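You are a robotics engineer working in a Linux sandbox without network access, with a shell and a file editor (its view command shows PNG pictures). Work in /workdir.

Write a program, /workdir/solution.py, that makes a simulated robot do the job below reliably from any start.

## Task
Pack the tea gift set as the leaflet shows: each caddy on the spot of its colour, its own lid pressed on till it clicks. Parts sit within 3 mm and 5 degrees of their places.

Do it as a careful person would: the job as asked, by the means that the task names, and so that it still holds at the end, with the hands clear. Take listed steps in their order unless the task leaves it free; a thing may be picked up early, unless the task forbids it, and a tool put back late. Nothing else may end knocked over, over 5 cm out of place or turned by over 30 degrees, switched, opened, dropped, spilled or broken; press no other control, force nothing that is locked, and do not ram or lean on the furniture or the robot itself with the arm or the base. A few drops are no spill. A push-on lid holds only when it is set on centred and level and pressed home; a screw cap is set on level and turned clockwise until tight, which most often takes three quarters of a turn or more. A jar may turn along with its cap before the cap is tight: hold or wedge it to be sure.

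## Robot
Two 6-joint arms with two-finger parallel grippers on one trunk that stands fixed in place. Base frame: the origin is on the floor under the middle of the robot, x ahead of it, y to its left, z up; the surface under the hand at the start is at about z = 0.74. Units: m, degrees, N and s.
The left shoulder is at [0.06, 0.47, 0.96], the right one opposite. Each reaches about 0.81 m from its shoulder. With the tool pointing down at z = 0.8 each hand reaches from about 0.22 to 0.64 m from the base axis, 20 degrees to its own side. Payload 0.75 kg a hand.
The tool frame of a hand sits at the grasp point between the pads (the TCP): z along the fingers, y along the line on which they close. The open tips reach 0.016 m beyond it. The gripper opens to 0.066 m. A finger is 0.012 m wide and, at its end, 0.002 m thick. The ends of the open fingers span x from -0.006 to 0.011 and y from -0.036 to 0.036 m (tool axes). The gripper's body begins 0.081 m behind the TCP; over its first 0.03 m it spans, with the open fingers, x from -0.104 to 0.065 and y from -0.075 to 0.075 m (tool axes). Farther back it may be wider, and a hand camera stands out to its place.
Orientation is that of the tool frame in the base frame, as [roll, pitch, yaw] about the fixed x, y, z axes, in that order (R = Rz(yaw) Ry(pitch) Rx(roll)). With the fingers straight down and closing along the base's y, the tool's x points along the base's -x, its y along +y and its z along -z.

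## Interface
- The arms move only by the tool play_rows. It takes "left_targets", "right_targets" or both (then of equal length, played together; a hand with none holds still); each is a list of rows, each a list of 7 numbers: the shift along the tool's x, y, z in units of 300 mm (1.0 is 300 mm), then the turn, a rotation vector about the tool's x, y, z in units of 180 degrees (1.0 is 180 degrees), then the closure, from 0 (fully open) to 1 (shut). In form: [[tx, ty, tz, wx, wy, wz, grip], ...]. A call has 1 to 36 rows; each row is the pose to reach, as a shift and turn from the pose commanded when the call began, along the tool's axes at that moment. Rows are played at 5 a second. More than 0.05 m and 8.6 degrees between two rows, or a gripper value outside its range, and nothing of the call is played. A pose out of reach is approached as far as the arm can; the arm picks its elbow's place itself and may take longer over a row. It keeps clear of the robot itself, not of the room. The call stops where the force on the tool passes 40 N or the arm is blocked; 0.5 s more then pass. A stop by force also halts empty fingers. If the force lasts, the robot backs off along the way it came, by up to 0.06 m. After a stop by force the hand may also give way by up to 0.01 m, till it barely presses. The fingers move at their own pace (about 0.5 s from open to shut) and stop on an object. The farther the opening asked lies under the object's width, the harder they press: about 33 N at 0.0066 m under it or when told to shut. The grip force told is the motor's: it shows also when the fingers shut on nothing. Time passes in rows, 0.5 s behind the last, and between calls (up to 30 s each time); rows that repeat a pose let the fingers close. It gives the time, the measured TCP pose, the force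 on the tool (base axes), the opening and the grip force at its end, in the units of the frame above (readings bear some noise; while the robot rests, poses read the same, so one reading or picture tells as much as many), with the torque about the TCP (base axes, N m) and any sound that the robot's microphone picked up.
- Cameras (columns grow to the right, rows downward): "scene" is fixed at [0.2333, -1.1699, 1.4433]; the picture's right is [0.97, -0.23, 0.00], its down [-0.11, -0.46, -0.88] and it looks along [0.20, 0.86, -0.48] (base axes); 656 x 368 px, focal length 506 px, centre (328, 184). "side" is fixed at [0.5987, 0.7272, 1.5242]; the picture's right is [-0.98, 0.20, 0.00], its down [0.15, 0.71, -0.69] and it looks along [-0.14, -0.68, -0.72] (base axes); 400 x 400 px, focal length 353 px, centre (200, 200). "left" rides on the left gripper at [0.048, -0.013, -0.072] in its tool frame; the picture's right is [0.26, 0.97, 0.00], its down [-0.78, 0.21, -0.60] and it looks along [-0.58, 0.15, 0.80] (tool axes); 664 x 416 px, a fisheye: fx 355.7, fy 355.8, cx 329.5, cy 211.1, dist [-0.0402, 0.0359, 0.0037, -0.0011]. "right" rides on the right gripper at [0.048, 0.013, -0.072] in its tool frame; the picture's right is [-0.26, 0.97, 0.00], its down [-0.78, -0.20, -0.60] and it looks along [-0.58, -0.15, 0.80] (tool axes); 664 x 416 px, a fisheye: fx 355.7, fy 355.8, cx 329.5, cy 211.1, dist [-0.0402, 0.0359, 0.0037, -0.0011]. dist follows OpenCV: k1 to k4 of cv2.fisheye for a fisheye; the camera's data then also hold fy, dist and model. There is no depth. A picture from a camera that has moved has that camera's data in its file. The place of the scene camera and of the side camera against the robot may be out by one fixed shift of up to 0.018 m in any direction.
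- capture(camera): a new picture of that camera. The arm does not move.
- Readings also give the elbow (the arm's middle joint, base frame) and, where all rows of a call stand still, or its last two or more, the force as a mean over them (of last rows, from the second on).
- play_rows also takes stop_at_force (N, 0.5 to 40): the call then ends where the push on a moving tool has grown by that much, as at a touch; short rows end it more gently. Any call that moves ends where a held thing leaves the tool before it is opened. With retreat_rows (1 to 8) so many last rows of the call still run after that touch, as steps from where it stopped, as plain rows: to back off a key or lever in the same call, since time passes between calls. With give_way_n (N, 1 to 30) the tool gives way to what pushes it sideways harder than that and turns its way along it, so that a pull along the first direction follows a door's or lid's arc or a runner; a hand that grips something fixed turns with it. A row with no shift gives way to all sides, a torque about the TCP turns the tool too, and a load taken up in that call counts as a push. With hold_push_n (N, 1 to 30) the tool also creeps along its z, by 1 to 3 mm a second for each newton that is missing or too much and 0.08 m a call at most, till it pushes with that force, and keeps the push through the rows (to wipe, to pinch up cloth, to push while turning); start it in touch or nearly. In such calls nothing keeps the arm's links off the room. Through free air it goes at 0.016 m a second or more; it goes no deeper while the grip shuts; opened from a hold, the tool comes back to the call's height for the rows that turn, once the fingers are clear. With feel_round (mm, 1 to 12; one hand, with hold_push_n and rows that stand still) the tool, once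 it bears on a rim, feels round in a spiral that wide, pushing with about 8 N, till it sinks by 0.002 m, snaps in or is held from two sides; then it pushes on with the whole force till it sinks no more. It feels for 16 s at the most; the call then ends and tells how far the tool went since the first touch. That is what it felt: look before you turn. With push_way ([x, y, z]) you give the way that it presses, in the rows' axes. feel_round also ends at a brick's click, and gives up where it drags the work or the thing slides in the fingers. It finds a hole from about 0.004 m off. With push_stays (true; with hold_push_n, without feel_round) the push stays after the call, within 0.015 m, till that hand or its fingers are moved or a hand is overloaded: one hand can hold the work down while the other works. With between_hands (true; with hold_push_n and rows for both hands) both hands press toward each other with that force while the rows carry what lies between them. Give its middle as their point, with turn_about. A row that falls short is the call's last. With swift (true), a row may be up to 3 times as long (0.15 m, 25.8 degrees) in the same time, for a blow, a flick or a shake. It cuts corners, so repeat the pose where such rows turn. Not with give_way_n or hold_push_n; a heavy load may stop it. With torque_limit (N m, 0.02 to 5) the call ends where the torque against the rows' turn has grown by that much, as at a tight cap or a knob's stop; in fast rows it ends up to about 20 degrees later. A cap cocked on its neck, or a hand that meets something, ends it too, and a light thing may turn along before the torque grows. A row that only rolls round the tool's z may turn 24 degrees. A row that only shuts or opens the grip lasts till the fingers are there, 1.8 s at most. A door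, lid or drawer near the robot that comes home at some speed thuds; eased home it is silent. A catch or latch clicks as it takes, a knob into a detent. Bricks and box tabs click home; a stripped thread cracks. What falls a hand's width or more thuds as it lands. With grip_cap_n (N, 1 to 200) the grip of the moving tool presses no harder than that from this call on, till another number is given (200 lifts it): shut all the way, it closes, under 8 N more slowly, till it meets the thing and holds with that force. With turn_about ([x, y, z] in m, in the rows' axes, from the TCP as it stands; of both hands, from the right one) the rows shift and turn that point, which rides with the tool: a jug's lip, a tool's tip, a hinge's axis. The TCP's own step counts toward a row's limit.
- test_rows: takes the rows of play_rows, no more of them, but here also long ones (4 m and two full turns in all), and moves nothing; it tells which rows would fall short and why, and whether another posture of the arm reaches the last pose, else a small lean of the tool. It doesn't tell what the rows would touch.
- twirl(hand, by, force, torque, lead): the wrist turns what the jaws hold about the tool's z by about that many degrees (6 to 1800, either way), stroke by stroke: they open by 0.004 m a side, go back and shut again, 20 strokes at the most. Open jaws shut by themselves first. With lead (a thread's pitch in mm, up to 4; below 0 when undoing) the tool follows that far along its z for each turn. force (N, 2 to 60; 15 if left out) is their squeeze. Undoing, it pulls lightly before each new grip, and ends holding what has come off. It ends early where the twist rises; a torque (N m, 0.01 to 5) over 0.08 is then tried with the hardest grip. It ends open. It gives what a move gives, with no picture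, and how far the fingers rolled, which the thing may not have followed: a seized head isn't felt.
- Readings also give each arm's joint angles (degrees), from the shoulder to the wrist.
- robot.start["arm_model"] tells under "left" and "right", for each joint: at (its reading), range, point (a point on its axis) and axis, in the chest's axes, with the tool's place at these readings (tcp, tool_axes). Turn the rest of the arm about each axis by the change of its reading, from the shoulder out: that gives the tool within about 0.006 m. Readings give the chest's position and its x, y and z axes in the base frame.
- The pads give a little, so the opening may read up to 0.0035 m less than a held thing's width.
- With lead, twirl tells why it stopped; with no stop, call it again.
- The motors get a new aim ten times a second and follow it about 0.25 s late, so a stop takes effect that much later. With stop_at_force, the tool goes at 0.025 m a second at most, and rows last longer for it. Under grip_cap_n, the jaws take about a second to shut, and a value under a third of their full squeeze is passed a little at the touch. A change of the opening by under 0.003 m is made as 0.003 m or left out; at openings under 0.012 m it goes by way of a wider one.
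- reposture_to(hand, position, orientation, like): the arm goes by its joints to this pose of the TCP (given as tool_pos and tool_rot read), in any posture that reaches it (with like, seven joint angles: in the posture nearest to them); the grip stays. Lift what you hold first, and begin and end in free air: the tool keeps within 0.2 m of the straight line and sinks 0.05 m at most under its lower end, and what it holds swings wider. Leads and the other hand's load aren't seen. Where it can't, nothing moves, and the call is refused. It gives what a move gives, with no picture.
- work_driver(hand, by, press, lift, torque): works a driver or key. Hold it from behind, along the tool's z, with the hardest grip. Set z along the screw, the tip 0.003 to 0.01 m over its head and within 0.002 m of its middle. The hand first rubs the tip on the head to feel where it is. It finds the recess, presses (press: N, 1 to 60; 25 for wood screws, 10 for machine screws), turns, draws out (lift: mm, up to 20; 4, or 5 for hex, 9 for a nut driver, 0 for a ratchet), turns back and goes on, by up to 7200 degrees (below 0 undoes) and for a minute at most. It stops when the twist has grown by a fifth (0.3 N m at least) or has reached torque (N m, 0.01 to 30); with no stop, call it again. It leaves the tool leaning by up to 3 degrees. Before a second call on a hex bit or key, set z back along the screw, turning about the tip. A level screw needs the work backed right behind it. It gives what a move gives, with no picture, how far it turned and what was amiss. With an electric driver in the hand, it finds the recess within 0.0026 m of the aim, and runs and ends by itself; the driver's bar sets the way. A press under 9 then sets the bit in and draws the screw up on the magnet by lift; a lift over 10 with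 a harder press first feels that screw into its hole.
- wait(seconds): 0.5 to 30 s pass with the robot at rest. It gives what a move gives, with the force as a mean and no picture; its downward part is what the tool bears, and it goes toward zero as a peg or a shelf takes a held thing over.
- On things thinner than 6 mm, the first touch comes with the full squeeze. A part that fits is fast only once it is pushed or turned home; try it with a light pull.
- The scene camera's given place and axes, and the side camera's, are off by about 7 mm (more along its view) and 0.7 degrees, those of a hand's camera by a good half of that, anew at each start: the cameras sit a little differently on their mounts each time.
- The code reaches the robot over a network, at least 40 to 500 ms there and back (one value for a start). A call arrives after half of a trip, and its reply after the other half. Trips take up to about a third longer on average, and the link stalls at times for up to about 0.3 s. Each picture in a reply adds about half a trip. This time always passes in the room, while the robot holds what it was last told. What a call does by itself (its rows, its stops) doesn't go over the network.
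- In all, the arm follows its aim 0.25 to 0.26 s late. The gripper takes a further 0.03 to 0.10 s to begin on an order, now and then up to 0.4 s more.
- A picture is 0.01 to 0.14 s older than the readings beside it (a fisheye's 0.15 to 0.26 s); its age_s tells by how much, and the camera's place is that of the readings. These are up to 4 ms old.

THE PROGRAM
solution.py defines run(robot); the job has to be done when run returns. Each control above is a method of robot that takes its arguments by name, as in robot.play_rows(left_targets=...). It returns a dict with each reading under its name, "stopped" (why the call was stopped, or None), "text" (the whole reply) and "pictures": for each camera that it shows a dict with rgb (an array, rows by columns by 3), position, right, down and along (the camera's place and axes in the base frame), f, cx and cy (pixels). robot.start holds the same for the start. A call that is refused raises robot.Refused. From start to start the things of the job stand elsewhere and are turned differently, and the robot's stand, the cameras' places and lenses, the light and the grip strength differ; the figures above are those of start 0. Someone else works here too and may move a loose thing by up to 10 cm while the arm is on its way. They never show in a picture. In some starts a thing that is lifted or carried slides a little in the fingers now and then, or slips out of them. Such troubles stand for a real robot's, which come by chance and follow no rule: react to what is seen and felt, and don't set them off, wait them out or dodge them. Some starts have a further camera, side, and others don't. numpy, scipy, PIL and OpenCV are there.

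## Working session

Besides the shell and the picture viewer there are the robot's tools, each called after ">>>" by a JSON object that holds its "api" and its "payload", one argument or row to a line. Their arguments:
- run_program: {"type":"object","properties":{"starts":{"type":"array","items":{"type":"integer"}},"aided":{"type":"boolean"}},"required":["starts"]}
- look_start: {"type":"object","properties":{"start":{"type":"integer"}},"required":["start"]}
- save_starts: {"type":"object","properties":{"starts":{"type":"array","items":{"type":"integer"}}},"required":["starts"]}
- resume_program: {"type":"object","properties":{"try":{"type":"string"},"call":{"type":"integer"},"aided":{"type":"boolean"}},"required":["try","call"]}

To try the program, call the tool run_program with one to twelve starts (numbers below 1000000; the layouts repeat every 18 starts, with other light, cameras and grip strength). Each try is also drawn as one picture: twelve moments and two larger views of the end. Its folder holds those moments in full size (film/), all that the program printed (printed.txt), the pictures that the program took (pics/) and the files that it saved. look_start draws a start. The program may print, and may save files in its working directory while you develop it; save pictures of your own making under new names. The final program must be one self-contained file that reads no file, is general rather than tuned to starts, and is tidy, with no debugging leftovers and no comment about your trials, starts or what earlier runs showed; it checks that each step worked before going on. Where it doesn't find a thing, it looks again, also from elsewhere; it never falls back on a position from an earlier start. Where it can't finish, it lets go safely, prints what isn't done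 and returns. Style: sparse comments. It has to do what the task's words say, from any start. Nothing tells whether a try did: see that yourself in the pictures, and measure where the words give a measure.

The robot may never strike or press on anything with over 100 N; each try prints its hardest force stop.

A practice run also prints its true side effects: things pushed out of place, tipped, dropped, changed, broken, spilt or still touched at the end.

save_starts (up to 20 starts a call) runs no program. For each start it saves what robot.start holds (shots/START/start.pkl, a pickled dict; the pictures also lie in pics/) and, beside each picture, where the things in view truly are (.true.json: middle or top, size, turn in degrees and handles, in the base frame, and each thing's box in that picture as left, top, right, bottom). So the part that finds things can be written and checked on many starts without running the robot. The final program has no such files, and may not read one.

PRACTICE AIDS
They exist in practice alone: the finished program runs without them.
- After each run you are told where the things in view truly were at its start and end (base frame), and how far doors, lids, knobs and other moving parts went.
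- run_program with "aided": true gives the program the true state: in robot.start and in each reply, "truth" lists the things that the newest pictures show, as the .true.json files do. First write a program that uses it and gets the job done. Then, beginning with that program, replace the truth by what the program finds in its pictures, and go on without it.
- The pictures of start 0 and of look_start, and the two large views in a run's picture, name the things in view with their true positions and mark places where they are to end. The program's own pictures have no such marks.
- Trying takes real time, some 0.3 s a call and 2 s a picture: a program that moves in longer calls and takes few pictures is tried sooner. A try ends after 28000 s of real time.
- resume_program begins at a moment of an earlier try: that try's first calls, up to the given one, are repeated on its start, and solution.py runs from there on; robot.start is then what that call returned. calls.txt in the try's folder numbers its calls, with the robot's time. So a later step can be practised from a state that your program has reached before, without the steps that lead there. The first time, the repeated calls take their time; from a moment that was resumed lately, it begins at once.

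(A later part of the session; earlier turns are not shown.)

```bash
cd /workdir && cat src/h_plan.py
```

```text
# ---------------------------------------------------------------- grips and ways

TIP = np.array([(-1.2, 0, 16.75), (8.8, 0, 16.75)]) * MM
SPARE = 16 * MM
PALM_SKIN = PALM.skin(0.018)
FINGER_SKINS = {sign: shape.skin(0.006) for sign, shape in FINGERS.items()}


class Grip:
    """The hand's pose in a thing's frame, the thing's width there, and how much the grip is disliked."""

    def __init__(self, R, point, width, cost, by_tips=True, frame=pose()):
        T = pose(np.multiply(point, MM) - R @ PAD, R)
        if by_tips:
            T[2, 3] += point[2] * MM - apply(T, TIP)[:, 2].min()
        self.T, self.width, self.cost = frame @ T, width * MM, cost
        self.from_above, self.by_edges = tilt_of(self.T) > 120, abs(self.T[2, 1]) > 0.99


def grips_for(kind, tumbled=False):
    def dislike(lean):
        return (lean / 50) ** 2 + 0.3 * (lean < 0)

    leans = (0, 10, 20, 28, 35, 41, 47, 53, -15, -30, -45)
    if kind is COVER:
        return [Grip(rot_x(across) @ tool(0, along), (0, 0, 98.5), 12, dislike(along) + (across / 35) ** 2, False)
                for along in (0, 15, 28, 40, 50, -20, -35) for across in (0, 15, -15, 28, -28, 38, -38)]
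    if not kind.round:
        offsets = (33, -33, -50, -84, -100, -110, 100) if kind is LONG else (26, -26, -38, -48)
        grips = [Grip(tool(0, lean), (x, 0, z), 3, dislike(lean) + abs(x) / 100 + (z - 19) / 4)
                 for lean in leans for x in offsets for z in (19, 23)[:1 + (lean > 40)]]
        flat = pose(kind.shape.middle, rot_x(90))
        return grips + [Grip(tool(0, lean), (x, 0, 3.5), 31.7, 1 + 3 * dislike(lean) + abs(x) / 200, frame=flat)
                        for lean in (0, 15, 28, 40, -20) for x in ((40, 95, -40, -95) if kind is LONG else (42, -42))
                        if tumbled]
    width, lid = 2000 * kind.shape.high[0] - (kind is CUP), kind.family == "lid"
    grips = [Grip(tool(0, lean), (0, 0, 3 if lid else 34), width, dislike(lean)) for lean in leans]
    if kind.family == "caddy":
        grips += [Grip(tool(0, lean), (0, 0, 40), width, dislike(lean) + 0.7) for lean in (28, 35, 41, 47)]
    if tumbled:
        grips += [Grip(tool(0, lean), (0, 0, 7 if lid else 25), width, 1, False)
                  for lean in (70, 90, 110, 130, -70, -90, -110, -130)]
        upended = pose(kind.height * UP, rot_x(180))
        grips += [Grip(tool(0, lean), (0, 0, 3 if lid else 18), width, 1.5, frame=upended) for lean in (0, 20, 35, 47)]
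    return grips


def hand_skin(opening):
    """Points on the hand, and the room that each should keep."""
    points = np.vstack([PALM_SKIN, *(skin + [0, sign * opening / 2, 0] for sign, skin in FINGER_SKINS.items())])
    return points, 1 * MM + 0.045 * (TIP[0, 2] - points[:, 2])


class Obstacles:
    def __init__(self, bodies):
        self.bodies = [(inv(body.world), body.shape) for body in bodies]

    def slack(self, T, points, margins):
        """The least room beyond their margins that points carried at T keep, up to 2 cm."""
        points, least = apply(T, points), 0.02
        low, high = points.min(0), points.max(0)
        for back, shape in self.bodies:
            centre, extent = apply(back, (low + high) / 2), np.abs(back[:3, :3]) @ (high - low) / 2 + 0.03
            if np.all(centre + extent > shape.low) and np.all(centre - extent < shape.high):
                local = apply(back, points)
                near = np.all((local > shape.low - 0.03) & (local < shape.high + 0.03), 1)
                if near.any():
                    least = min(least, (shape.distance(local[near]) - margins[near]).min())
        return least


def awkwardness(q):
    """Grows near the wrist's singularity, the ends of the joints' ranges and the end of the reach."""
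    over = np.maximum([(26 - q[4] / DEG) / 14, (abs(q[5]) / DEG - 125) / 40, (abs(q[3]) / DEG - 100) / 40,
                       (42 - q[2] / DEG) / 14, (q[2] / DEG - 135) / 20, (q[1] / DEG - 58) / 9], 0)
    return np.square(over).sum() + 0.25 * (q[3] / (90 * DEG)) ** 2 + 0.05 * abs(q[5])


def backed(T, distance):
    return T @ pose([0, 0, -distance])


def reachable(arm, T):
    """T, drawn toward the shoulder as far as the reach asks."""
    wrist = backed(T, LINKS[5, 2])[:3, 3] - arm.base[:3, 3]
    return shifted(T, -unit(wrist * [1, 1, 0]) * 1.1 * max(0.0, norm(wrist) - SPAN + 0.005))


def opening_for(width, spare=SPARE):
    return min(OPEN, width + spare)


def stance(arm, kind, T, hold, opening, rise, obstacles, grace=0.0):
    """The cost and pose of the best way to have the hand at hold on the kind at T, with room to come and go."""
    options = []
    for yaw in range(0, 360, 15 if kind.round else 180):
        hand = T @ pose(R=rot_z(yaw)) @ hold
        if hand[2, 2] < -0.3 and norm(backed(hand, LINKS[5, 2])[:3, 3] - arm.base[:3, 3]) < SPAN:
            joints = [arm.joints(hand, 0.003 - grace), arm.joints(shifted(hand, rise * UP), 0.002 - grace),
                      arm.joints(reachable(arm, backed(hand, 0.06)))]
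            if all(q is not None for q in joints):
                options.append((sum(map(awkwardness, joints)) / 3, hand))
    best, skin = (np.inf, None), hand_skin(opening)
    for cost, hand in sorted(options, key=lambda option: option[0]):
        if cost >= best[0]:
            break
        room = obstacles.slack(hand, *skin)
        for later in (backed(hand, 0.02), backed(hand, 0.045), shifted(hand, 0.025 * UP)):
            room = room if room < -grace else min(room, obstacles.slack(later, *skin))
        ample = 1.5 * MM if kind.family == "lid" else 4 * MM
        cost += np.square(max(0.0, 1 - room / ample))
        if room >= -grace and cost < best[0]:
            best = cost, hand
    return best


def smooth(u):
    u = np.clip(u, 0, 1)
    return u * u * (3 - 2 * u)


def paced(path, step):
    """The joint path cut into rows that start and end gently."""
    path = np.array(path)
    places = np.array([chain(q)[2][:3, 3] for q in path])
    effort = np.maximum(np.linalg.norm(np.diff(places, axis=0), axis=1) / step,
                        (np.abs(np.diff(path, axis=0)) / [1, 1, 1, 1.3, 1.3, 1.5]).max(1) / (150 * step * DEG))
    total = np.concatenate([[0], np.cumsum(effort + 1e-6)])
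    marks = eased(math.ceil(total[-1]) + 1) * total[-1]
    return list(np.column_stack([np.interp(marks, total, column) for column in path.T]))


def arcs(arm, start, end, steady):
    """Joint paths from start to end, the flattest first; on steady ones the hand tips no more than it has to."""
    first, last = arm.true(start), arm.true(end)
    change = last[:3, :3] @ first[:3, :3].T
    tipping = swing(change.T @ UP, UP)
    twist = heading((change @ tipping.T)[:, 0])
    u = np.linspace(0, 1, 41)[1:]
    for lift, tuck in ((0, 0), (4, 0), (9, 0), (15, 0), (23, 0), (33, 0), (45, 0), (25, 20), (40, 30), (55, 45)):
        progress = smooth((u - 0.15) / 0.7) if lift else u
        path = start + np.outer(progress, end - start)
        path[:, 1] -= lift * DEG * smooth(u / 0.3) * smooth((1 - u) / 0.3)
        path[:, 2] += tuck * DEG * smooth(u / 0.4) * smooth((1 - u) / 0.4)
        if not steady:
            if np.all((path > LIMITS[:, 0]) & (path < LIMITS[:, 1])) or not lift:
                yield list(path)
            continue
        for turn in (twist, twist - math.copysign(360, twist)):
            level = []
            for q, share in zip(path, progress):
                R = rot_z(share * turn) @ rot(share * rotvec(tipping)) @ first[:3, :3]
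                level.append(arm.joints(backed(pose(backed(arm.true(q), LINKS[5, 2])[:3, 3], R), -LINKS[5, 2]), -0.004))
            if all(q is not None for q in level) and np.abs(np.diff(level, axis=0)).max() < 35 * DEG:
                yield level


def paths(arm, T):
    """Joint paths to T: plain arcs first, then arcs with a straight rise before and a straight descent after."""
    here = arm.true(arm.q)
    for steady, rises in itertools.product((True, False) if arm.held else (False,),
                                           ((0, 0), (0.04, 0), (0, 0.04), (0.04, 0.04), (0.09, 0.09))):
        out, back = (arm.line(H, reachable(arm, shifted(H, rise * UP)), 0.012) for H, rise in zip((here, T), rises))
        if out and back:
            for arc in arcs(arm, out[-1], back[-1], steady):
                yield [*out, *arc, *back[::-1], arm.joints(T)]


def way_to(arm, T, obstacles):
    """Joint rows that take the hand and its load to T through free air, or None."""
    if arm.joints(T) is None:
        return None
    points, margins = hand_skin(arm.width)
    if arm.held:
        load = apply(arm.held.T, arm.held.shape.skin(0.015))
        points, margins = np.vstack([points, load]), np.concatenate([margins, np.full(len(load), 2 * MM)])
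    ends = [(H[:3, 3], obstacles.slack(H, points, margins) - 3 * MM, apply(H, points)[:, 2].min() - 3 * MM)
            for H in (arm.true(arm.q), T)]
    for path in paths(arm, T):
        for q in path[::2] + path[1::2]:
            H = arm.true(q)
            need = min(0.014, *(room + 0.15 * norm(H[:2, 3] - at[:2]) for at, room, _ in ends))
            floor = min(MAT_Z + 0.075, *(low + max(0.0, norm(H[:2, 3] - at[:2]) - 0.025) for at, _, low in ends))
            if apply(H, points)[:, 2].min() < floor or obstacles.slack(H, points, margins) < need:
                break
        else:
            return paced([arm.q, *path], 0.025 if arm.held else 0.035)
    return None


def viewpoint(arm, target, distance, turn=0, lean=0, roll=0, floor=0.14):
    """A pose from which the hand's camera sees the target, with the hand at least floor above the mat."""
    for extra in range(0, 60, 5):
        R = tool(heading(target - arm.shoulder) + turn, lean + extra, roll)
        T = pose(target - distance * R @ rot_y(-24) @ UP - R @ arm.mount[:3, 3], R)
        T[2, 3] += max(0.0, MAT_Z + floor - apply(T, hand_skin(OPEN)[0])[:, 2].min())
        if arm.joints(T, 0.004) is not None:
            return T
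    return None


# One pick and place; onward lists the grips in which the other hand is to take the thing over.
Hop = collections.namedtuple("Hop", "cost arm grip hand opening target final onward")


def rise_for(kind, packed):
    """How far a thing goes straight up from, or down to, its place."""
    if kind is COVER:
        return 0.072 if packed else 0.03
    return 0.042 if packed and kind.family != "lid" else 0.03


def free_places(world, thing):
    """Level places on the mat with room around them for a round thing."""
    places = apply(world.mat.T, np.pad(lattice((-0.15, -0.42), (0.151, 0.421), 0.025), ((0, 0), (0, 1))))
    room = np.full(len(places), 0.06)
    for other in world.standing(thing):
        if other.kind not in (TABLE, MAT):
            for height in (0.006, 0.03):
                room = np.minimum(room, other.shape.distance(apply(inv(other.world), places + height * UP)))
    return places[room > 0.036], room[room > 0.036]


def resting_places(world, thing, arm):
    """Poses in which the thing can stand for now, those handiest for the arm first."""
    if thing.kind in HOLDERS:
        return [holder.T for holder in world.all("holder")
                if holder.kind is HOLDERS[thing.kind] and not taken(holder.centre[None], world.standing(thing))[0]]
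    if thing.kind is COVER:
        return [thing.origin]
    places = free_places(world, thing)[0]
    return [pose(place) for place in places[np.argsort(np.abs(np.linalg.norm(places - arm.shoulder, axis=1) - 0.47))]]


def laid_poses(world, thing, obstacles):
    """Poses in which a held thing, tilted as it is, can be laid down with room around it."""
    load = thing.shape.skin(0.015)
    for aside in np.linspace(0.3, 0.58, 800):
        x, y, yaw = RANDOM.uniform((-0.15, -aside, -90), (0.15, aside, 90))
        R = rot_z(yaw) @ thing.world[:3, :3]
        T = pose(apply(world.mat.T, [x, y, 0]) - [*(R @ thing.shape.middle)[:2], (load @ R[2]).min()], R)
        if obstacles.slack(shifted(T, 8 * MM * UP), load, np.zeros(len(load))) > 7 * MM:
            yield T


def meetings(world, giver, thing, hold, width, grips):
    """Ways for the other hand to take a thing over in free air: its pose, the grip and that hand's hold; the best first."""
    taker, obstacles = world.other(giver), Obstacles(world.standing(thing))
    fingers = [Frame(hold @ pose([0, sign * opening_for(width) / 2, 0]), None, FINGERS[sign]) for sign in (-1, 1)]
    hand = Obstacles([Frame(hold, None, PALM), *fingers])
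    holds = [(grip, pose(R=rot_z(yaw)) @ grip.T) for grip in grips for yaw in range(0, 360, 30 if thing.kind.round else 180)]
    holds = [(grip, H) for grip, H in holds
             if all(hand.slack(backed(H, back), *hand_skin(opening_for(grip.width))) > 6 * MM for back in (0, 0.04))]
    options, load = [], thing.shape.skin(0.03)
    for turn, lean, roll, *place in RANDOM.uniform((-70, 0, -180, 0.38, -0.08, 0.87), (70, 80, 180, 0.5, 0.08, 0.97), (2500, 6)):
        T = pose(place, tool(heading(place - giver.shoulder) + turn, lean, roll)) @ inv(hold)
        given = giver.joints(T @ hold, 0.01)
        for k in RANDOM.permutation(len(holds))[:0 if given is None else 12]:
            grip, H = holds[k]
            taken_at = [taker.joints(backed(T @ H, back), 0.01) for back in (0, 0.07)]
            if all(q is not None for q in taken_at):
                apart = giver.sign * (backed(T @ hold, 0.2) - backed(T @ H, 0.2))[1, 3]
                options.append((sum(map(awkwardness, [given, *taken_at])) + grip.cost + 8 * place[2] - 4 * apart, T, grip, H))
    for _, T, grip, H in sorted(options, key=lambda option: option[0]):
        rooms = [obstacles.slack(T, load, np.zeros(len(load))), *(obstacles.slack(T @ at, *hand_skin(OPEN)) for at in (hold, H))]
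        if min(rooms) > 0.018:
            yield T, grip, H


class Routes:
    """The ways in which a thing can get to a goal; spare is the room between it and the fingers that come for it."""

    def __init__(self, world, thing, goal, whim=0.0, spare=SPARE):
        self.world, self.thing, self.goal, self.spare = world, thing, goal, spare
        self.obstacles, self.tumbled = Obstacles(world.standing(thing)), tilt_of(thing.T) > 45
        self.keys = list(itertools.product(world.arms, grips_for(thing.kind, self.tumbled)))
        self.dislike = {key: key[1].cost + RANDOM.uniform(0, whim) for key in self.keys}
        self.there = self.rated(goal, self.keys, over_tray(world.tray, goal[:2, 3]))
        self.here = self.rated(thing.T, self.keys, over_tray(world.tray, thing.centre[:2]), spare)

    def rated(self, T, keys, packed=False, spare=SPARE):
        """The cost and the hand's pose for each arm and grip that works on the thing at T, the best first."""
        kind = self.thing.kind
        rating = {(arm, grip): stance(arm, kind, T, grip.T, opening_for(grip.width, spare), rise_for(kind, packed),
                                      self.obstacles) for arm, grip in keys}
        return dict(sorted(((key, value) for key, value in rating.items() if value[1] is not None),
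                           key=lambda item: item[1][0] + self.dislike[item[0]]))

    def hop(self, key, cost, target, onward=()):
        arm, grip = key
        return Hop(cost + self.here[key][0], arm, grip, self.here[key][1], opening_for(grip.width, self.spare),
                   target, target is self.goal, onward)

    def best(self):
        """The first hop of the best way, or None."""
        is_round = self.thing.kind.round
        hops = [self.hop(key, cost + self.dislike[key], self.goal) for key, (cost, _) in self.there.items()
                if key in self.here and not (is_round and self.tumbled)]
        if is_round and self.here and self.there and all(hop.cost >= 1.6 for hop in hops):
            hops += self.relays(bool(hops))
        return min(hops, key=lambda hop: hop.cost, default=None) or next(self.handovers(), None)

    def relays(self, optional):
        """Hops to places where a better grip can be had."""
        here, there, thing = self.here, self.there, self.thing
        places, room = free_places(self.world, thing)
        strain = sum(np.maximum(np.linalg.norm(places - next(iter(keys))[0].shoulder, axis=1) - 0.58, 0) ** 2
                     for keys in (here, there))
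        righting = [key for key in here if key[1].from_above]
        hops, tried = [], []
        for place in places[np.argsort(20 * strain - 10 * room + 0.3 * np.linalg.norm(places - thing.centre, axis=1))]:
            if len(tried) >= (5 if optional or hops else 14) or (thing.kind.family == "lid" and not righting):
                break
            if any(norm(place - other) < 0.04 for other in tried):
                continue
            tried.append(place)
            if righting:
                targets, firsts, seconds = [pose(place)], righting[:6], list(there)[:3]
            else:
                targets = lying_poses(thing.kind, self.world, place[None, :2])[::3]
                firsts, seconds = list(here)[:3], [key for key in self.keys if 115 < tilt_of(key[1].T) < 140]
            for target in targets:
                put, taken_up = self.rated(target, firsts), self.rated(target, seconds)
                later = [cost + self.dislike[key] + there.get(key, [0])[0] for key, (cost, _) in taken_up.items()]
                hops += [self.hop(key, cost + 0.5 * self.dislike[key] + min(later) + 1.5, target)
                         for key, (cost, _) in put.items() if later]
        return hops

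    def handovers(self):
        """Hops in which the other hand takes the thing over, to the goal or else to a resting place."""
        for final, (giver, grip) in itertools.product((True, False), list(self.here)[:6]):
            taker = self.world.other(giver)
            keys = [key for key in self.keys if key[0] is taker and key[1].from_above]
            for target in [self.goal] if final else resting_places(self.world, self.thing, taker)[:3]:
                onward = [key[1] for key in self.rated(target, keys, final)]
                if next(meetings(self.world, giver, self.thing, grip.T, grip.width, onward), None):
                    yield self.hop((giver, grip), 0, target, onward)
```

```bash
cd /workdir && cp -r src bak/src_j && cat src/k_hands.py
```

```text
# ---------------------------------------------------------------- picking and placing

def misplacement(thing, target):
    """How far a thing is from a place: across, in height at its highest end, and in degrees."""
    T = thing.world
    home = aligned(thing.kind, target.world, T)
    off = apply(T, thing.shape.middle) - apply(home, thing.shape.middle)
    size = thing.shape.high[:2]
    return norm(off[:2]), off[2] + np.abs(T[2, :2]) @ size * (not thing.kind.round), norm(gap(T, home)[3:]) / DEG


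def pinched(kind, T):
    """A pose in the hand's frame after the closing fingers have centred the thing."""
    if kind in HOLDERS:
        across, middle = T[:3, np.abs(T[1, :3]).argmax()], kind.shape.middle
        turn = swing(across, [0, np.sign(across[1]), 0])
        return pose(PAD + turn @ (apply(T, middle) - PAD) * [1, 0, 1], turn @ T[:3, :3]) @ pose(-middle)
    origin, axis = (T[:3, 3], T[:3, 2]) if kind.round else (apply(T, [0, 0, 0.1003]), T[:3, 0])
    grip, turn = origin + axis * (axis @ (PAD - origin)), swing(axis, axis * [1, 0, 1])
    return pose(grip * [1, 0, 1] + turn @ (T[:3, 3] - grip), turn @ T[:3, :3])


def slide_spread(kind, T, amount=1.0):
    """How a thing held at T may have slid and swung about the pads."""
    carry, stiff = carrying(T[:3, 3] - PAD), 0.4 if kind in HOLDERS else 1.5
    return amount ** 2 * carry @ spread(2, 0.3, 2, stiff, 4, stiff) @ carry.T


class Handler(Scout):
    """Picks things up and sets them down, watching them all the while."""

    def watch(self, arm, thing):
        """Looks at a loose thing; whatever has gone from its place is marked as lost."""
        self.loosen(thing, rest_spread(self, thing.kind, thing.T, 1.5 if thing.kind.round else 0.4) / 2)
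        view = self.look(arm)
        if thing.share < 0.6:
            leeway = rest_spread(self, thing.kind, thing.T, 8) + thing.kind.round * spread(0, 0, 3, 7, 7, 0)
            least = 0.4 if over_tray(self.tray, thing.centre[:2]) else 0.65
            if self.better_fit(view, thing, [thing.T], lambda _: leeway, least) is not None:
                self.loosen(thing, leeway)
                self.learn(view)
        if thing.fallen and thing.share > 0.4 and (thing.kind in HOLDERS or thing.kind.family == "lid"):
            self.tell_top(view, thing)
        for other in self.things:
            near = other.kind in self.wanted and not other.packed and norm(other.centre - view.eye) < 0.25
            other.lost |= near and other.expected > 60 and other.share < 0.15
        thing.lost = thing.share < 0.4
        must(not any(other.lost for other in self.things if other.expected or other is thing), "something has moved")

    def tell_top(self, view, thing):
        """Only its notches show which way up a fallen divider is, and only the shade in its hollow a lid."""
        scene, turned = self.scene(view), Thing(thing.kind, upturned(thing.kind, thing.T))
        if thing.kind.round:
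            facing = unit(view.eye - thing.centre) @ thing.T[:3, 2]
            disc = DIRECTIONS * [0.02, 0.02, 0] + (facing > 0) * thing.kind.height * UP
            thing.doubts += facing * hollowness(view, apply(thing.T, disc), scene)
        else:
            edges = Edges(view, turned, [turned, *(other for other in scene if other is not thing)], 3)
            thing.doubts += edges.matched() - Edges(view, thing, scene, 3).matched()
        if thing.doubts > 0:
            thing.T, thing.doubts = turned.T, -thing.doubts
            self.reset(thing, rest_spread(self, thing.kind, thing.T, 2))
            self.learn(view)

    def pick(self, thing, hop):
        arm, hold, top_way = hop.arm, inv(thing.T) @ hop.hand, thing.T[:3, 2]
        if thing.kind in HOLDERS and self.vantage(arm, thing):
            self.watch(arm, thing)
        top = apply(thing.T, thing.shape.skin(0.05))[:, 2].max()
        depth = max(0.012, (top - apply(hop.hand, TIP)[:, 2].min() + 5 * MM) / -hop.hand[2, 2])
        far = backed(hop.hand, min(depth + 0.03, 0.075))
        far[2, 3] += max(0.0, MAT_Z + 0.07 - apply(far, TIP)[:, 2].min())
        arm.grip = closure(OPEN if thing.kind.round else hop.opening + 0.015)
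        self.travel(arm, reachable(arm, far))
        self.confirm(thing, hop, hold, top_way)
        arm.grip, arm.low = closure(hop.opening), True
        must(arm.move(reachable(arm, backed(thing.T @ hold, min(depth, 0.05)))), "the approach was stopped")
        self.confirm(thing, hop, hold, top_way)
        must(arm.settle(thing.T @ hold, 1.3 * MM, 1.5 * MM), "the approach was stopped")
        must(norm(arm.miss(thing.T @ hold)) < 4 * MM, "the fingers met something")
        if hop.grip.by_edges:
            must(arm.press(backed(thing.T @ hold, -5 * MM), 2, PAD), "the approach was stopped")
        rise = rise_for(thing.kind, over_tray(self.tray, thing.centre[:2]))
        self.grasp(arm, thing, hop.grip.width)
        must(arm.move(reachable(arm, shifted(arm.hand.T, rise * UP)), 0.012), "the lift was stopped")
        arm.low = False
        self.check_hold(arm)

    def confirm(self, thing, hop, hold, top_way):
        """Looks at the thing again and makes sure that the planned grip still suits it."""
        self.watch(hop.arm, thing)
        hand = thing.T @ hold
        room = Obstacles(self.standing(thing)).slack(hand, *hand_skin(hop.opening))
        must(hop.arm.joints(hand) is not None and room > -1 * MM and thing.T[:3, 2] @ top_way > 0,
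             f"the {thing.kind.name} needs another grip")

    def grasp(self, arm, thing, width):
        arm.jaws(width - 0.008)
        must(abs(arm.width - width) < min(6 * MM, 0.8 * width), f"the fingers missed the {thing.kind.name}")
        thing.T, thing.parent, thing.packed = pinched(thing.kind, inv(arm.hand.T) @ thing.world), arm.hand, False
        arm.held, arm.span = thing, arm.width
        self.reset(thing, slide_spread(thing.kind, thing.T, 0.4))

    def hand_over(self, giver, grips):
        """Passes the held thing to the other hand, which takes it in one of the grips."""
        thing, taker, obstacles = giver.held, self.other(giver), Obstacles(self.standing())
        ways = itertools.islice(meetings(self, giver, thing, inv(thing.T), giver.width, grips), 8)
        T, grip, hold = next((way for way in ways if way_to(giver, way[0] @ inv(thing.T), obstacles)), [None] * 3)
        must(grip, f"the {thing.kind.name} can't be handed over")
        self.travel(giver, T @ inv(thing.T))
        self.loosen(thing, spread(2, 2, 2, 2, 2, 2))
        if self.vantage(taker, thing):
            self.check_hold(giver)
        taker.grip = closure(opening_for(grip.width))
        self.go(taker, backed(thing.world @ hold, 0.065))
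        taker.low = True
        for back in (0.035, 0):
            self.check_hold(giver)
            must(taker.settle(backed(thing.world @ hold, back), 1.5 * MM, 1.5 * MM), "the approach was stopped")
        self.grasp(taker, thing, grip.width)
        giver.held, giver.low, taker.low = None, True, False
        giver.jaws(opening_for(giver.width))
        self.withdraw(giver)
        self.loosen(thing, slide_spread(thing.kind, thing.T))
        self.check_hold(taker)
        return taker

    def check_hold(self, arm):
        """Sees how the thing now sits in the fingers, also with the other hand's camera if that is at hand."""
        thing, helper = arm.held, self.other(arm)
        must(arm.holds(), f"the {thing.kind.name} has slipped out")
        self.loosen(thing, slide_spread(thing.kind, thing.T, 0.15 if thing.kind.round else 0.3))
        for eye in [arm] * (thing.kind not in HOLDERS) + [helper] * (helper not in self.parked):
            self.follow_slide(arm, self.look(eye))
            must(thing.share > 0.25, f"the {thing.kind.name} isn't seen in the hand")

    def follow_slide(self, arm, view):
        thing = arm.held
        starts = [thing.T]
        if thing.share < 0.6:
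            view.weigh()
            slides = np.array([pose(PAD + [x, 0, z], rot_y(turn)) @ pose(-PAD) @ thing.T
                               for x, z in lattice((-0.02, -0.02), (0.021, 0.021), 0.004) for turn in range(-40, 41, 4)])
            starts.append(slides[agreement([view], thing.shape, arm.hand.T @ slides).argmax()])
        T = self.better_fit(view, thing, starts, lambda start: slide_spread(thing.kind, start, 2), 0.55)
        if T is not None:
            thing.T = T
            self.reset(thing, slide_spread(thing.kind, T, 0.5))
            self.learn(view)

    def over(self, arm, target, height):
        """The hand's pose that has its load at a height over the target."""
        thing = arm.held
        return shifted(aligned(thing.kind, target.world, thing.world), height * UP) @ inv(thing.T)

    def carry(self, arm, target, rise):
        """Brings the held thing over the target, in a stance from which it can be set down."""
        thing = arm.held
        for _ in range(3):
            obstacles = Obstacles(self.standing())
            hand = stance(arm, thing.kind, target.world, inv(thing.T), opening_for(arm.width), rise, obstacles, 1.5 * MM)[1]
            must(hand is not None, f"the {thing.kind.name} can't be set down in this grip")
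            self.travel(arm, shifted(hand, rise * UP))
            if not thing.kind.round and arm.holds():
                self.vantage(self.other(arm), thing)
            self.check_hold(arm)
            hand = self.over(arm, target, 0)
            if arm.joints(hand) is not None and obstacles.slack(hand, *hand_skin(opening_for(arm.width))) > -2 * MM:
                return
        raise Trouble(f"the {thing.kind.name} keeps sliding")

    def line_up(self, arm, target, height, within):
        for slack in (1.3, 1.3, 1.5, 2):
            must(arm.settle(self.over(arm, target, height), within, 1.5 * MM), "the descent was stopped")
            self.check_hold(arm)
            if arm.miss(self.over(arm, target, height))[0] < slack * within:
                return
        raise Trouble(f"the {arm.held.kind.name} can't be lined up")

    def lowered(self, arm, target, height):
        """Like over, but keeping the fine turn of the wrist."""
        marks = arm.marks().mean(0)
        return shifted(arm.hand.T, apply(self.over(arm, target, height), marks) - apply(arm.hand.T, marks))

    def set_down(self, arm, target, within):
        """Brings the held thing to a hair over the target: once it touches, the soft arm can't steer it."""
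        must(arm.settle(self.over(arm, target, 2.1 * MM), within, 1.3 * MM), "the descent was stopped")

    def slot_in(self, arm, target, above, entered):
        thing = arm.held
        self.line_up(arm, target, above, 0.9 * MM)
        must(arm.move(self.lowered(arm, target, entered), 0.004, free=False), "the descent was stopped")
        self.jolt(0.4)
        self.check_hold(arm)
        must(misplacement(thing, target)[1] < entered + 6 * MM, f"the {thing.kind.name} doesn't go in")
        for force in (3, 6, 12):
            hand = self.over(arm, target, 0)
            if arm.joints(hand) is None:
                hand = self.lowered(arm, target, 0)
            if thing.kind in HOLDERS:
                # Rubbing at its far end, a divider would swing in the fingers and wedge.
                hand = shifted(hand, 1 * MM * unit((hand[:3, 3] - thing.centre) * [1, 1, 0]))
            must(arm.press(hand, force, thing.T[:3, 3]), "the descent was stopped")
            self.jolt(0.5)
            self.check_hold(arm)
            _, up, turn = misplacement(thing, target)
            arm.rest()
            if up < 3 * MM:
                return
            must(turn < 5, f"the {thing.kind.name} has caught on something")
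        raise Trouble(f"the {thing.kind.name} jams")

    def press_on(self, arm, target):
        self.line_up(arm, target, 12.5 * MM, 0.8 * MM)
        lid, home = arm.held, self.lowered(arm, target, 0)
        arm.sounds = ""
        for force in (12, 20, 27):
            if arm.clicked() or not arm.press(home, force, lid.T[:3, 3]):
                break
        self.jolt(0.4)
        must(arm.clicked(), f"the {lid.kind.name} doesn't click")
        arm.rest()

    def place(self, arm, target, final):
        kind = arm.held.kind
        self.carry(arm, target, rise_for(kind, final))
        arm.low = True
        if final and kind.family == "lid":
            self.press_on(arm, target)
        elif kind in HOLDERS and tilt_of(target.world) < 5:
            self.slot_in(arm, target, *((0.035, 0.022) if final else (0.016, 0.005)))
        elif final and kind is COVER:
            self.slot_in(arm, target, 0.037, 0.022)
        else:
            self.line_up(arm, target, 6 * MM, 2.5 * MM)
            self.set_down(arm, target, 0.7 * MM if final else 3 * MM)

    def deliver(self, arm, target, final):
        """Brings the held thing home on the target, trying again as long as it stays in the hand."""
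        for _ in range(2):
            try:
                return self.place(arm, target, final)
            except Trouble:
                self.recover(arm)
                if not arm.held:
                    raise
        self.place(arm, target, final)

    def set_aside(self, arm):
        """Stands the held thing where there is room, or failing that lays it down as it is."""
        thing, obstacles = arm.held, Obstacles(self.standing())
        targets = resting_places(self, thing, arm)[:40]
        for k, T in enumerate(itertools.chain(targets, laid_poses(self, thing, obstacles))):
            if stance(arm, thing.kind, T, inv(thing.T), opening_for(arm.width), 0.03, obstacles)[1] is not None:
                self.deliver(arm, Frame(T), False)
                self.release(arm, Frame(T))
                thing.lost = thing.fallen = k >= len(targets)
                return
        raise Trouble(f"the {thing.kind.name} can't be put down")

    def let_go(self, arm, target):
        thing, T = arm.held, arm.held.world
        arm.jaws(opening_for(arm.width + 2 * MM))
        thing.parent, arm.held = None, None
        thing.T = aligned(thing.kind, target.world, T)
        thing.T[:2, 3] = T[:2, 3]
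        self.reset(thing, self.leeway(thing, 1.5 if tilt_of(T) < 45 else 5))

    def release(self, arm, target, within=np.inf):
        """Lets go and draws back; a thing that has come to stand off the target is shifted first."""
        thing, width, pads = arm.held, arm.width + 1 * MM, apply(inv(arm.held.T), PAD)
        self.let_go(arm, target)
        for _ in range(4 * (within < 1)):
            self.look(arm)
            if thing.share < 0.45 or misplacement(thing, target)[0] < within:
                break
            arm.settle(shifted(arm.hand.T, apply(thing.T, pads) - apply(arm.hand.T, PAD)), 3.5 * MM, 2.5 * MM)
            self.grasp(arm, thing, width)
            must(arm.settle(shifted(arm.hand.T, 3 * MM * UP), 3 * MM, 1.8 * MM), "the lift was stopped")
            self.set_down(arm, target, 0.6 * MM)
            self.let_go(arm, target)
            within += 0.2 * MM
        self.withdraw(arm)
        self.jolt(0.3)
        for eye in (arm, self.other(arm)):
            if eye not in self.parked:
                self.look(eye)

    def leeway(self, thing, across):
        """How far a thing may be from where it was let go; one that goes into slots may also have stuck."""
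        if thing.kind.round:
            return rest_spread(self, thing.kind, thing.T, across)
        return spread(across, across, *[1.3 * across] * 3, 1)

    def withdraw(self, arm):
        must(arm.move(reachable(arm, backed(arm.hand.T, 0.05)), 0.012), "the hand can't draw back")
        arm.low = False

    def recover(self, arm):
        """After a trouble: gives up a lost load, and gets the hand and what it holds into free air."""
        if arm.held and not arm.holds():
            thing, arm.held = arm.held, None
            thing.T, thing.parent, thing.lost, thing.fallen = thing.world, None, True, True
        if not arm.synced:
            self.jolt(3)
        if arm.low and arm.held:
            lowest = apply(arm.held.world, arm.held.shape.skin(0.05))[:, 2].min()
            rise = max(0.02, MAT_Z + FLOOR * MM + rise_for(arm.held.kind, True) - lowest)
            arm.settle(reachable(arm, shifted(arm.hand.T, rise * UP)), 6 * MM, 5 * MM)
        elif arm.low:
            arm.jaws(min(OPEN, arm.width + 0.016))
            self.withdraw(arm)
        arm.low = False

    def tidy(self):
        """Gets both hands empty and into free air."""
        for arm in self.arms:
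            self.recover(arm)
            if arm.held:
                self.set_aside(arm)
```

```bash
cd /workdir && cat src/j_job.py src/i_skills.py
```

```text
# ---------------------------------------------------------------- the job

class Place(Frame):
    """Where a thing of a kind belongs, and the thing that was packed there."""

    def __init__(self, kind, parent, x, y, z, yaw=0):
        super().__init__(pose(np.multiply([x, y, z], MM), rot_z(yaw)), parent)
        self.kind, self.thing, self.failures = kind, None, 0

    @property
    def filled(self):
        return self.thing is not None and self.thing.packed is self

    @property
    def allowed(self):
        """How far off the thing may sit."""
        return min(2.0 + 0.2 * self.failures, 2.7) * MM


class Packer(Handler):
    def __init__(self, robot):
        super().__init__(robot)
        self.steps = []

    def read_tray(self):
        """Lays out the leaflet's steps, each a list of places."""
        rows = [(1.5 - k) * PITCH for k in range(4)]
        caddies = [Place(CADDIES[colour], self.tray, ROW, y, FLOOR) for colour, y in zip(self.colours, rows)]
        self.steps = [[Place(LONG, self.tray, 0, 0, FLOOR, 90)],
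                      [Place(SHORT, self.tray, 0, y, FLOOR) for y in (-PITCH, 0, PITCH)],
                      caddies,
                      [Place(LIDS[place.kind.colour], place, 0, 0, 47.5) for place in caddies],
                      [Place(CUP, self.tray, -ROW, y, FLOOR) for y in rows[::-1]],
                      [Place(COVER, self.tray, 0, 0, FLOOR, 90)]]

    def unfilled(self):
        return [place for step in self.steps for place in step if not place.filled]

    def sits(self, thing, place):
        """Whether the thing is in its place; where that is in doubt, it is looked at again."""
        eyes = sorted(self.arms, key=lambda arm: norm(arm.shoulder - thing.centre))
        for eye in (None, *eyes):
            if eye and self.vantage(eye, thing):
                self.loosen(thing, self.leeway(thing, 3))
                self.look(eye)
            _, up, turn = misplacement(thing, place)
            if thing.share > 0.45 and abs(up) < 3 * MM and turn < 4:
                self.level(thing, place.world[2, 3])
                if misplacement(thing, place)[0] < place.allowed:
                    return True
        thing.lost = thing.share < 0.3
        return False

    def uncover(self):
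        """A cover that lies loose on or by the tray is put back, so that the packed things can be seen."""
        for cover in self.all("cover"):
            near = norm(cover.centre - self.tray.centre) < 0.25 and norm(cover.T[:3, 3] - cover.origin[:3, 3]) > 0.05
            hop = near and not (cover.packed or cover.lost) and Routes(self, cover, cover.origin).best()
            if hop:
                self.transfer(cover, hop, None)

    def audit(self):
        """Looks the packed things over; one that has left its place is loose again."""
        if any(thing.lost for thing in self.things):
            self.search()
        self.uncover()
        places = [place for step in self.steps for place in step if place.filled and place.thing in self.things]
        # Once there are caddies round them, the dividers are mostly hidden, and they lock one another.
        places = [place for place in places if place.kind.round] or places
        doubtful = set()
        for eye in self.arms:
            if places and self.vantage(eye, self.tray):
                self.jolt(0.5)
                self.look(eye)
                doubtful |= {place for place in places if place.thing.expected > 25 and place.thing.share < 0.3}
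        for place in places:
            if place in doubtful or misplacement(place.thing, place)[0] > place.allowed:
                place.thing.expected = place.thing.matched = 0
                place.thing.packed = self.sits(place.thing, place) and place

    def close(self, arm, spot):
        """The held lid has clicked onto the spot's caddy: from now on they are one thing."""
        lid, caddy = arm.held, spot.thing
        self.things.remove(lid)
        self.wanted.update({lid.kind: 0, caddy.kind: 0, CLOSED[lid.kind.colour]: 1})
        caddy.kind = spot.kind = CLOSED[lid.kind.colour]
        caddy.T = inv(arm.hand.T) @ pose([*lid.world[:2, 3], caddy.T[2, 3]])
        caddy.shape, caddy.parent, caddy.packed, arm.held = caddy.kind.shape, arm.hand, False, caddy

    def transfer(self, thing, hop, target):
        """Takes the thing to the hop's end, or home on the target if one is given; gives the arm that holds it."""
        self.pick(thing, hop)
        arm = self.hand_over(hop.arm, hop.onward) if hop.onward else hop.arm
        self.deliver(arm, target or Frame(hop.target), bool(target))
        if not target:
            self.release(arm, Frame(hop.target))
        return arm

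    def make_room(self, thing):
        """Moves a loose neighbour of the thing farther off; tells whether there was one."""
        for other in sorted(self.standing(thing), key=lambda other: norm(other.centre - thing.centre)):
            if other.kind.round and not other.packed and norm(other.centre - thing.centre) < 0.1 + thing.shape.radius:
                places = sorted(free_places(self, other)[0], key=lambda place: norm(place - other.centre))
                for place in [place for place in places if norm(place - thing.centre) > 0.12 + thing.shape.radius][:12:4]:
                    hop = Routes(self, other, pose(place), 0, SPARE / 2).best()
                    if hop:
                        return self.transfer(other, hop, None)
        return False

    def fetch(self, place):
        """Brings a thing home on the place, by way of others where the grip has to change; gives the arm."""
        kind = place.kind
        target = Frame(pose(place.T[:3, 3]), place.parent.thing) if kind.family == "lid" else place
        for _ in range(6):
            if any(thing.lost for thing in self.things) or kind in self.missing():
                self.search()
            loose = [thing for thing in self.things if thing.kind is kind and not (thing.packed or thing.lost)]
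            must(loose, f"the {kind.name} is not to be seen")
            loose.sort(key=lambda thing: norm(thing.T[:3, 3] - target.world[:3, 3]))
            for thing, spare in itertools.product(loose, (SPARE, 6 * MM)):
                hop = Routes(self, thing, target.world, 0.2 * place.failures, spare).best()
                if hop:
                    arm = self.transfer(thing, hop, target if hop.final else None)
                    if hop.final:
                        return arm
                    break
            else:
                loose[0].lost = not self.make_room(loose[0])
                must(not loose[0].lost, f"there is no way to pack the {kind.name}")
        raise Trouble(f"the {kind.name} doesn't get to its place")

    def pack(self, place):
        arm, kind = self.fetch(place), place.kind
        place.thing = arm.held
        if kind.family == "lid":
            place.thing.packed, place = place, place.parent
            self.close(arm, place)
        self.release(arm, place, 1.2 * MM if kind.round else np.inf)
        place.thing.packed = self.sits(place.thing, place) and place
        must(place.filled, f"the {place.kind.name} doesn't sit in its place")

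    def work(self):
        try:
            self.survey()
        except Trouble:
            self.survey()
        self.read_tray()
        sure = True
        while self.unfilled():
            step = next(step for step in self.steps if not all(place.filled for place in step))
            # The place farthest from both shoulders is hardest to reach past its neighbours, so it comes first.
            place = min((place for place in step if not place.filled),
                        key=lambda place: (place.failures // 3, abs(place.world[1, 3])))
            try:
                self.tidy()
                if not sure:
                    self.audit()
                    sure = True
                    continue
                self.pack(place)
                sure = [place.kind for place in self.unfilled()] != [COVER]
            except Trouble:
                place.failures, sure = place.failures + 1, False
                if place.failures > 7:
                    raise

    def finish(self):
        try:
            self.tidy()
            for arm in self.arms:
                self.park(arm)
        except Trouble as trouble:
            print("The hands may not be clear:", trouble)


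def run(robot):
    packer = Packer(robot)
    try:
        packer.work()
    except Exception as trouble:
        undone = ", ".join(place.kind.name for place in packer.unfilled()) or "the whole set"
        print(f"Stopped: {trouble}. Not packed: {undone}.")
    packer.finish()


# ---------------------------------------------------------------- looking round

class Trouble(Exception):
    """A step that didn't work out and may be tried again."""


def must(condition, otherwise):
    if not condition:
        raise Trouble(otherwise)


WANTED = {COVER: 1, LONG: 1, SHORT: 3, **dict.fromkeys([*CADDIES.values(), *LIDS.values()], 1), CUP: 4}


def coverage(view, points, bodies=(), steep=0.8):
    """How well the view shows points past the fingers and other bodies, from 0 to 1."""
    distance, rays = np.linalg.norm(points - view.eye, axis=1), unit(points - view.eye)
    clear = view.inside(view.project(points), 25) & (view.cast(rays, bodies)[0] > distance)
    return clear * np.minimum(0.33 / distance, 1) ** 2 * np.clip(-rays[:, 2] / steep, 0, 1) ** 2


class Scout(World):
    """Moves the hands through free air and finds the things with their cameras."""

    def __init__(self, robot):
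        super().__init__(robot)
        self.parked, self.wanted, self.colours = set(), dict(WANTED), None
        self.first_views = {arm: self.view(arm, robot.start["pictures"][arm.side]) for arm in self.arms}

    @property
    def headroom(self):
        """A cover that has been dropped may have come to rest on other things."""
        return 0.07 * any(cover.lost for cover in self.all("cover"))

    @property
    def unseen(self):
        """The space in which the cover, the tallest thing, may be while its place isn't known."""
        return [Thing(UNSEEN, pose(self.headroom * UP))] * (COVER in self.missing())

    def look(self, arm):
        view, tray = self.learn(self.view(arm)), self.tray
        if self.colours and tray.expected > 60 and tray.share < 0.6 and norm(tray.centre - view.eye) < 0.35:
            self.follow_tray(view)
        return view

    def follow_tray(self, view):
        """Seeks the tray round where it was; what is packed in it goes along."""
        tray, load = self.tray, [thing for thing in self.things if thing.packed]
        view.weigh()
        near = tray.T @ level_poses(lattice((-0.12, -0.12), (0.121, 0.121), 0.01), range(-30, 31, 5), 0)
        starts = [tray.T, sharpen([view], TRAY, near[agreement([view], tray.shape, near, 3).argmax()])]
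        T = self.better_fit(view, tray, starts, lambda _: spread(8, 8, 0.01, 0.001, 0.001, 3), 0.6, load)
        if T is not None:
            move, distance = T @ inv(tray.T), norm(gap(T, tray.T)[:3])
            for thing in (tray, *load):
                thing.T = move @ thing.T
            self.jolt(2)
            self.learn(view)
            must(distance < 8 * MM, "the tray has moved")

    def obstacles(self, arm):
        other = self.other(arm)
        return Obstacles(self.standing() + self.unseen + other.body() + [other.held] * bool(other.held))

    def travel(self, arm, T):
        self.park(self.other(arm))
        self.go(arm, T)

    def go(self, arm, T):
        if not arm.synced:
            arm.sync()
        path = way_to(arm, T, self.obstacles(arm))
        must(path, f"the {arm.side} hand has no free way")
        self.parked.discard(arm)
        must(arm.follow(path, hold=3), f"the {arm.side} arm was stopped on its way")

    def park(self, arm):
        if arm not in self.parked:
            self.go(arm, pose(arm.shoulder + [0.25, 0, 0.05], tool(0, 0)))
            self.parked.add(arm)

    def reach(self, arm, T):
        """Goes to a viewpoint, if there is a way."""
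        if T is None or not way_to(arm, T, Obstacles(self.standing() + self.unseen)):
            return False
        arm.grip = arm.grip if arm.held else 0.0
        self.travel(arm, T)
        return True

    def vantage(self, eye, thing):
        """Brings a hand's camera to where it sees the thing well, a flat one from the side; tells whether it could."""
        other = self.other(eye)
        if not other.held:
            self.park(other)
        obstacles, skin = self.obstacles(eye), hand_skin(OPEN)[0]
        points = apply(thing.world, RANDOM.permutation(thing.shape.skin(0.03))[:60])
        screens = other.body() + [near for near in self.standing(thing) if norm(near.centre - thing.centre) < 0.12]

        def worth(T):
            view = self.first_views[eye].moved(T)
            toward = unit(thing.centre - view.eye)
            facing = -toward[2] if thing.kind.round or thing.kind is TRAY else abs(toward @ thing.world[:3, 1])
            seen = coverage(view, points + 3 * MM * UP, screens, 0.3).mean() * 0.27 / norm(thing.centre - view.eye)
            return seen * (0.3 + facing) - 0.1 * awkwardness(eye.joints(T))

        low, high = (0.22 if other.held else 0.17, -60, -10, -20), (0.36, 60, 45, 20)
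        hands = [viewpoint(eye, thing.centre, *RANDOM.uniform(low, high), 0.1) for _ in range(90)]
        hands = [T for T in hands if T is not None and obstacles.slack(T, skin, np.full(len(skin), 0.025)) > 0
                 and eye.sign * (T[1, 3] - other.hand.T[1, 3]) > 0.1]
        for T in sorted(hands, key=worth, reverse=True)[:5]:
            if worth(T) > 0.05 and way_to(eye, T, obstacles):
                eye.grip = 0.0
                self.go(eye, T)
                return True
        return False

    def visit(self, arm, place, *how):
        return self.reach(arm, viewpoint(arm, np.array([*place[:2], MAT_Z]), *how))

    def find_tray(self, arm):
        for place in ((0.55, -0.03), (0.55, -0.2), (0.55, 0.15), (0.42, -0.03)):
            if not self.visit(arm, place, 0.36, 10 * arm.sign):
                continue
            view = self.view(arm)
            view.weigh()
            found = sightings(self, TRAY, [view], 1, (0.35, -0.4), (0.8, 0.35))
            if not found:
                continue
            flat = pose([*found[0][:2, 3], MAT_Z], rot_z(heading(found[0][:, 0])))
            if self.tray is None:
                self.tray = self.add(TRAY, flat, spread(40, 40, 0.01, 0.001, 0.001, 5))
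                self.mat = self.add(MAT, flat @ pose([-0.055, 0, 0]), spread(4, 4, 0.01, 0.001, 0.001, 0.5), self.tray)
                self.surroundings += [Thing(kind, pose(), self.mat) for kind in (TABLE, LEAFLET)]
            self.anchor(view, self.tray, found[0])
            self.learn(view)
            if self.tray.matched > 0.6 * self.tray.expected:
                return view
        raise Trouble("the tray is not to be seen")

    def calibrate(self, arm):
        """Learns the arm's errors from views of the tray in very different postures."""
        self.fit_camera(self.first_views[arm])
        views = [self.find_tray(arm)]
        for aside, distance, turn, lean, roll in ((0, 0.27, -35, -5, 0), (0, 0.24, 35, 10, 0),
                                                  (0.03, 0.2, 0, 30, 20), (0.05, 0.17, -10, 0, -20)):
            if self.visit(arm, self.tray.centre + [0, arm.sign * aside, 0], distance, arm.sign * turn, lean, roll):
                views.append(self.look(arm))
        return views

    def sweep(self, arm, places, views=(), distance=0.31):
        """Takes further views till each place has been seen well about twice."""
        points = np.column_stack([places, np.full(len(places), MAT_Z + 0.02)])
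        seen = sum((coverage(view, points) for view in views), np.zeros(len(points)))
        hands = [viewpoint(arm, target, distance, *RANDOM.uniform((-45, -25, -25), (45, 15, 25)), 0.14 + self.headroom)
                 for target in RANDOM.choice(points, 150)]
        hands = [T for T in hands if T is not None and awkwardness(arm.joints(T)) < 2]
        gains = np.array([coverage(self.first_views[arm].moved(T), points) for T in hands]).reshape(-1, len(points))
        chosen, taken_now = [], []
        while len(gains) and len(chosen) < 9:
            worth = (np.sqrt(np.minimum(seen + gains, 1.8)) - np.sqrt(np.minimum(seen, 1.8))).sum(1)
            best = worth.argmax()
            if worth[best] < min(4, 0.05 * len(points)):
                break
            chosen.append((hands[best], arm.joints(hands[best])))
            seen += gains[best]
            gains[[norm(T[:3, 3] - hands[best][:3, 3]) < 0.07 for T in hands]] = 0
        while chosen:
            T, _ = chosen.pop(np.argmin([np.abs(q - arm.q).max() for _, q in chosen]))
            if self.reach(arm, T):
                taken_now.append(self.look(arm))
        return taken_now

    def area(self, arm):
        """The arm's half of the mat and of the table round it."""
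        ys = sorted([-0.02 * arm.sign, 0.54 * arm.sign])
        return apply(self.mat.T, np.pad(lattice((-0.2, ys[0]), (0.27, ys[1]), 0.03), ((0, 0), (0, 1))))[:, :2]

    def spot_colours(self, views):
        """The colours of the tray's spots, from its left end on."""
        spots = apply(self.tray.T, [[ROW * MM, (1.5 - k) * PITCH * MM, FLOOR * MM] for k in range(4)])
        off = np.zeros((4, 4))
        for view in views:
            pixels = view.project(spots)
            seen = view.inside(pixels) & (view.cast(view.rays(pixels), [self.tray])[1] == MATERIAL["spot"])
            misfits = misfit(tones(view.sample(pixels))[:, None], [MATERIAL[colour] for colour in COLOURS])
            off += seen[:, None] * np.minimum(misfits, 30)
        return [COLOURS[k] for k in min(itertools.permutations(range(4)), key=lambda order: off[range(4), order].sum())]

    def missing(self):
        counts = {kind: count - sum(thing.kind is kind and not thing.lost for thing in self.things)
                  for kind, count in self.wanted.items()}
        return {kind: count for kind, count in counts.items() if count > 0}

    def discover(self, views, low=ROOM[0], high=ROOM[1], tumbled=True):
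        """Searches the views for all that is missing within a rectangle."""
        low = np.maximum(low, [self.mat.T[0, 3] + TABLE.shape.low[0], ROOM[0, 1]])
        for view in views:
            view.frame.parent.T = view.arm.true(view.q)
            view.weigh([thing for thing in self.standing() if view.shows(thing)])
        for kind, count in self.missing().items():
            for T in sightings(self, kind, views, count, low, np.maximum(high, low + 0.1), tumbled):
                lost = [thing for thing in self.things if thing.kind is kind and thing.lost]
                thing = min(lost, key=lambda other: norm(other.T[:3, 3] - T[:3, 3]), default=None)
                cov = rest_spread(self, kind, T, 4)
                thing = thing or self.add(kind, T, cov)
                thing.T, thing.lost, thing.packed, thing.doubts = T, False, False, 0
                self.reset(thing, cov)
                if lacks_holder(self, kind, T):
                    self.add(HOLDERS[kind], T, cov)
                for view in views:
                    view.mask(thing)

    def survey(self):
        views = []
        for arm in self.arms:
            views += self.calibrate(arm)
            views += self.sweep(arm, self.area(arm), views)
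        self.discover(views, tumbled=False)
        for view in views:
            self.learn(view)
        self.colours = self.spot_colours(views)
        self.tray.shape = tray_shape(self.colours)
        self.search()

    def search(self):
        """Looks for whatever is missing: first round where it last was, then everywhere."""
        for thing in self.things:
            if thing.lost:
                last = thing.centre[:2]
                arm = min(self.arms, key=lambda arm: norm(arm.shoulder[:2] - last))
                near = lattice(last - 0.12, last + 0.121, 0.03)
                self.discover(self.sweep(arm, near[np.linalg.norm(near - last, axis=1) < 0.125], (), 0.26 + self.headroom),
                              last - 0.17, last + 0.17)
        for arm in 2 * self.arms:
            if self.missing():
                self.discover(self.sweep(arm, self.area(arm)))
```

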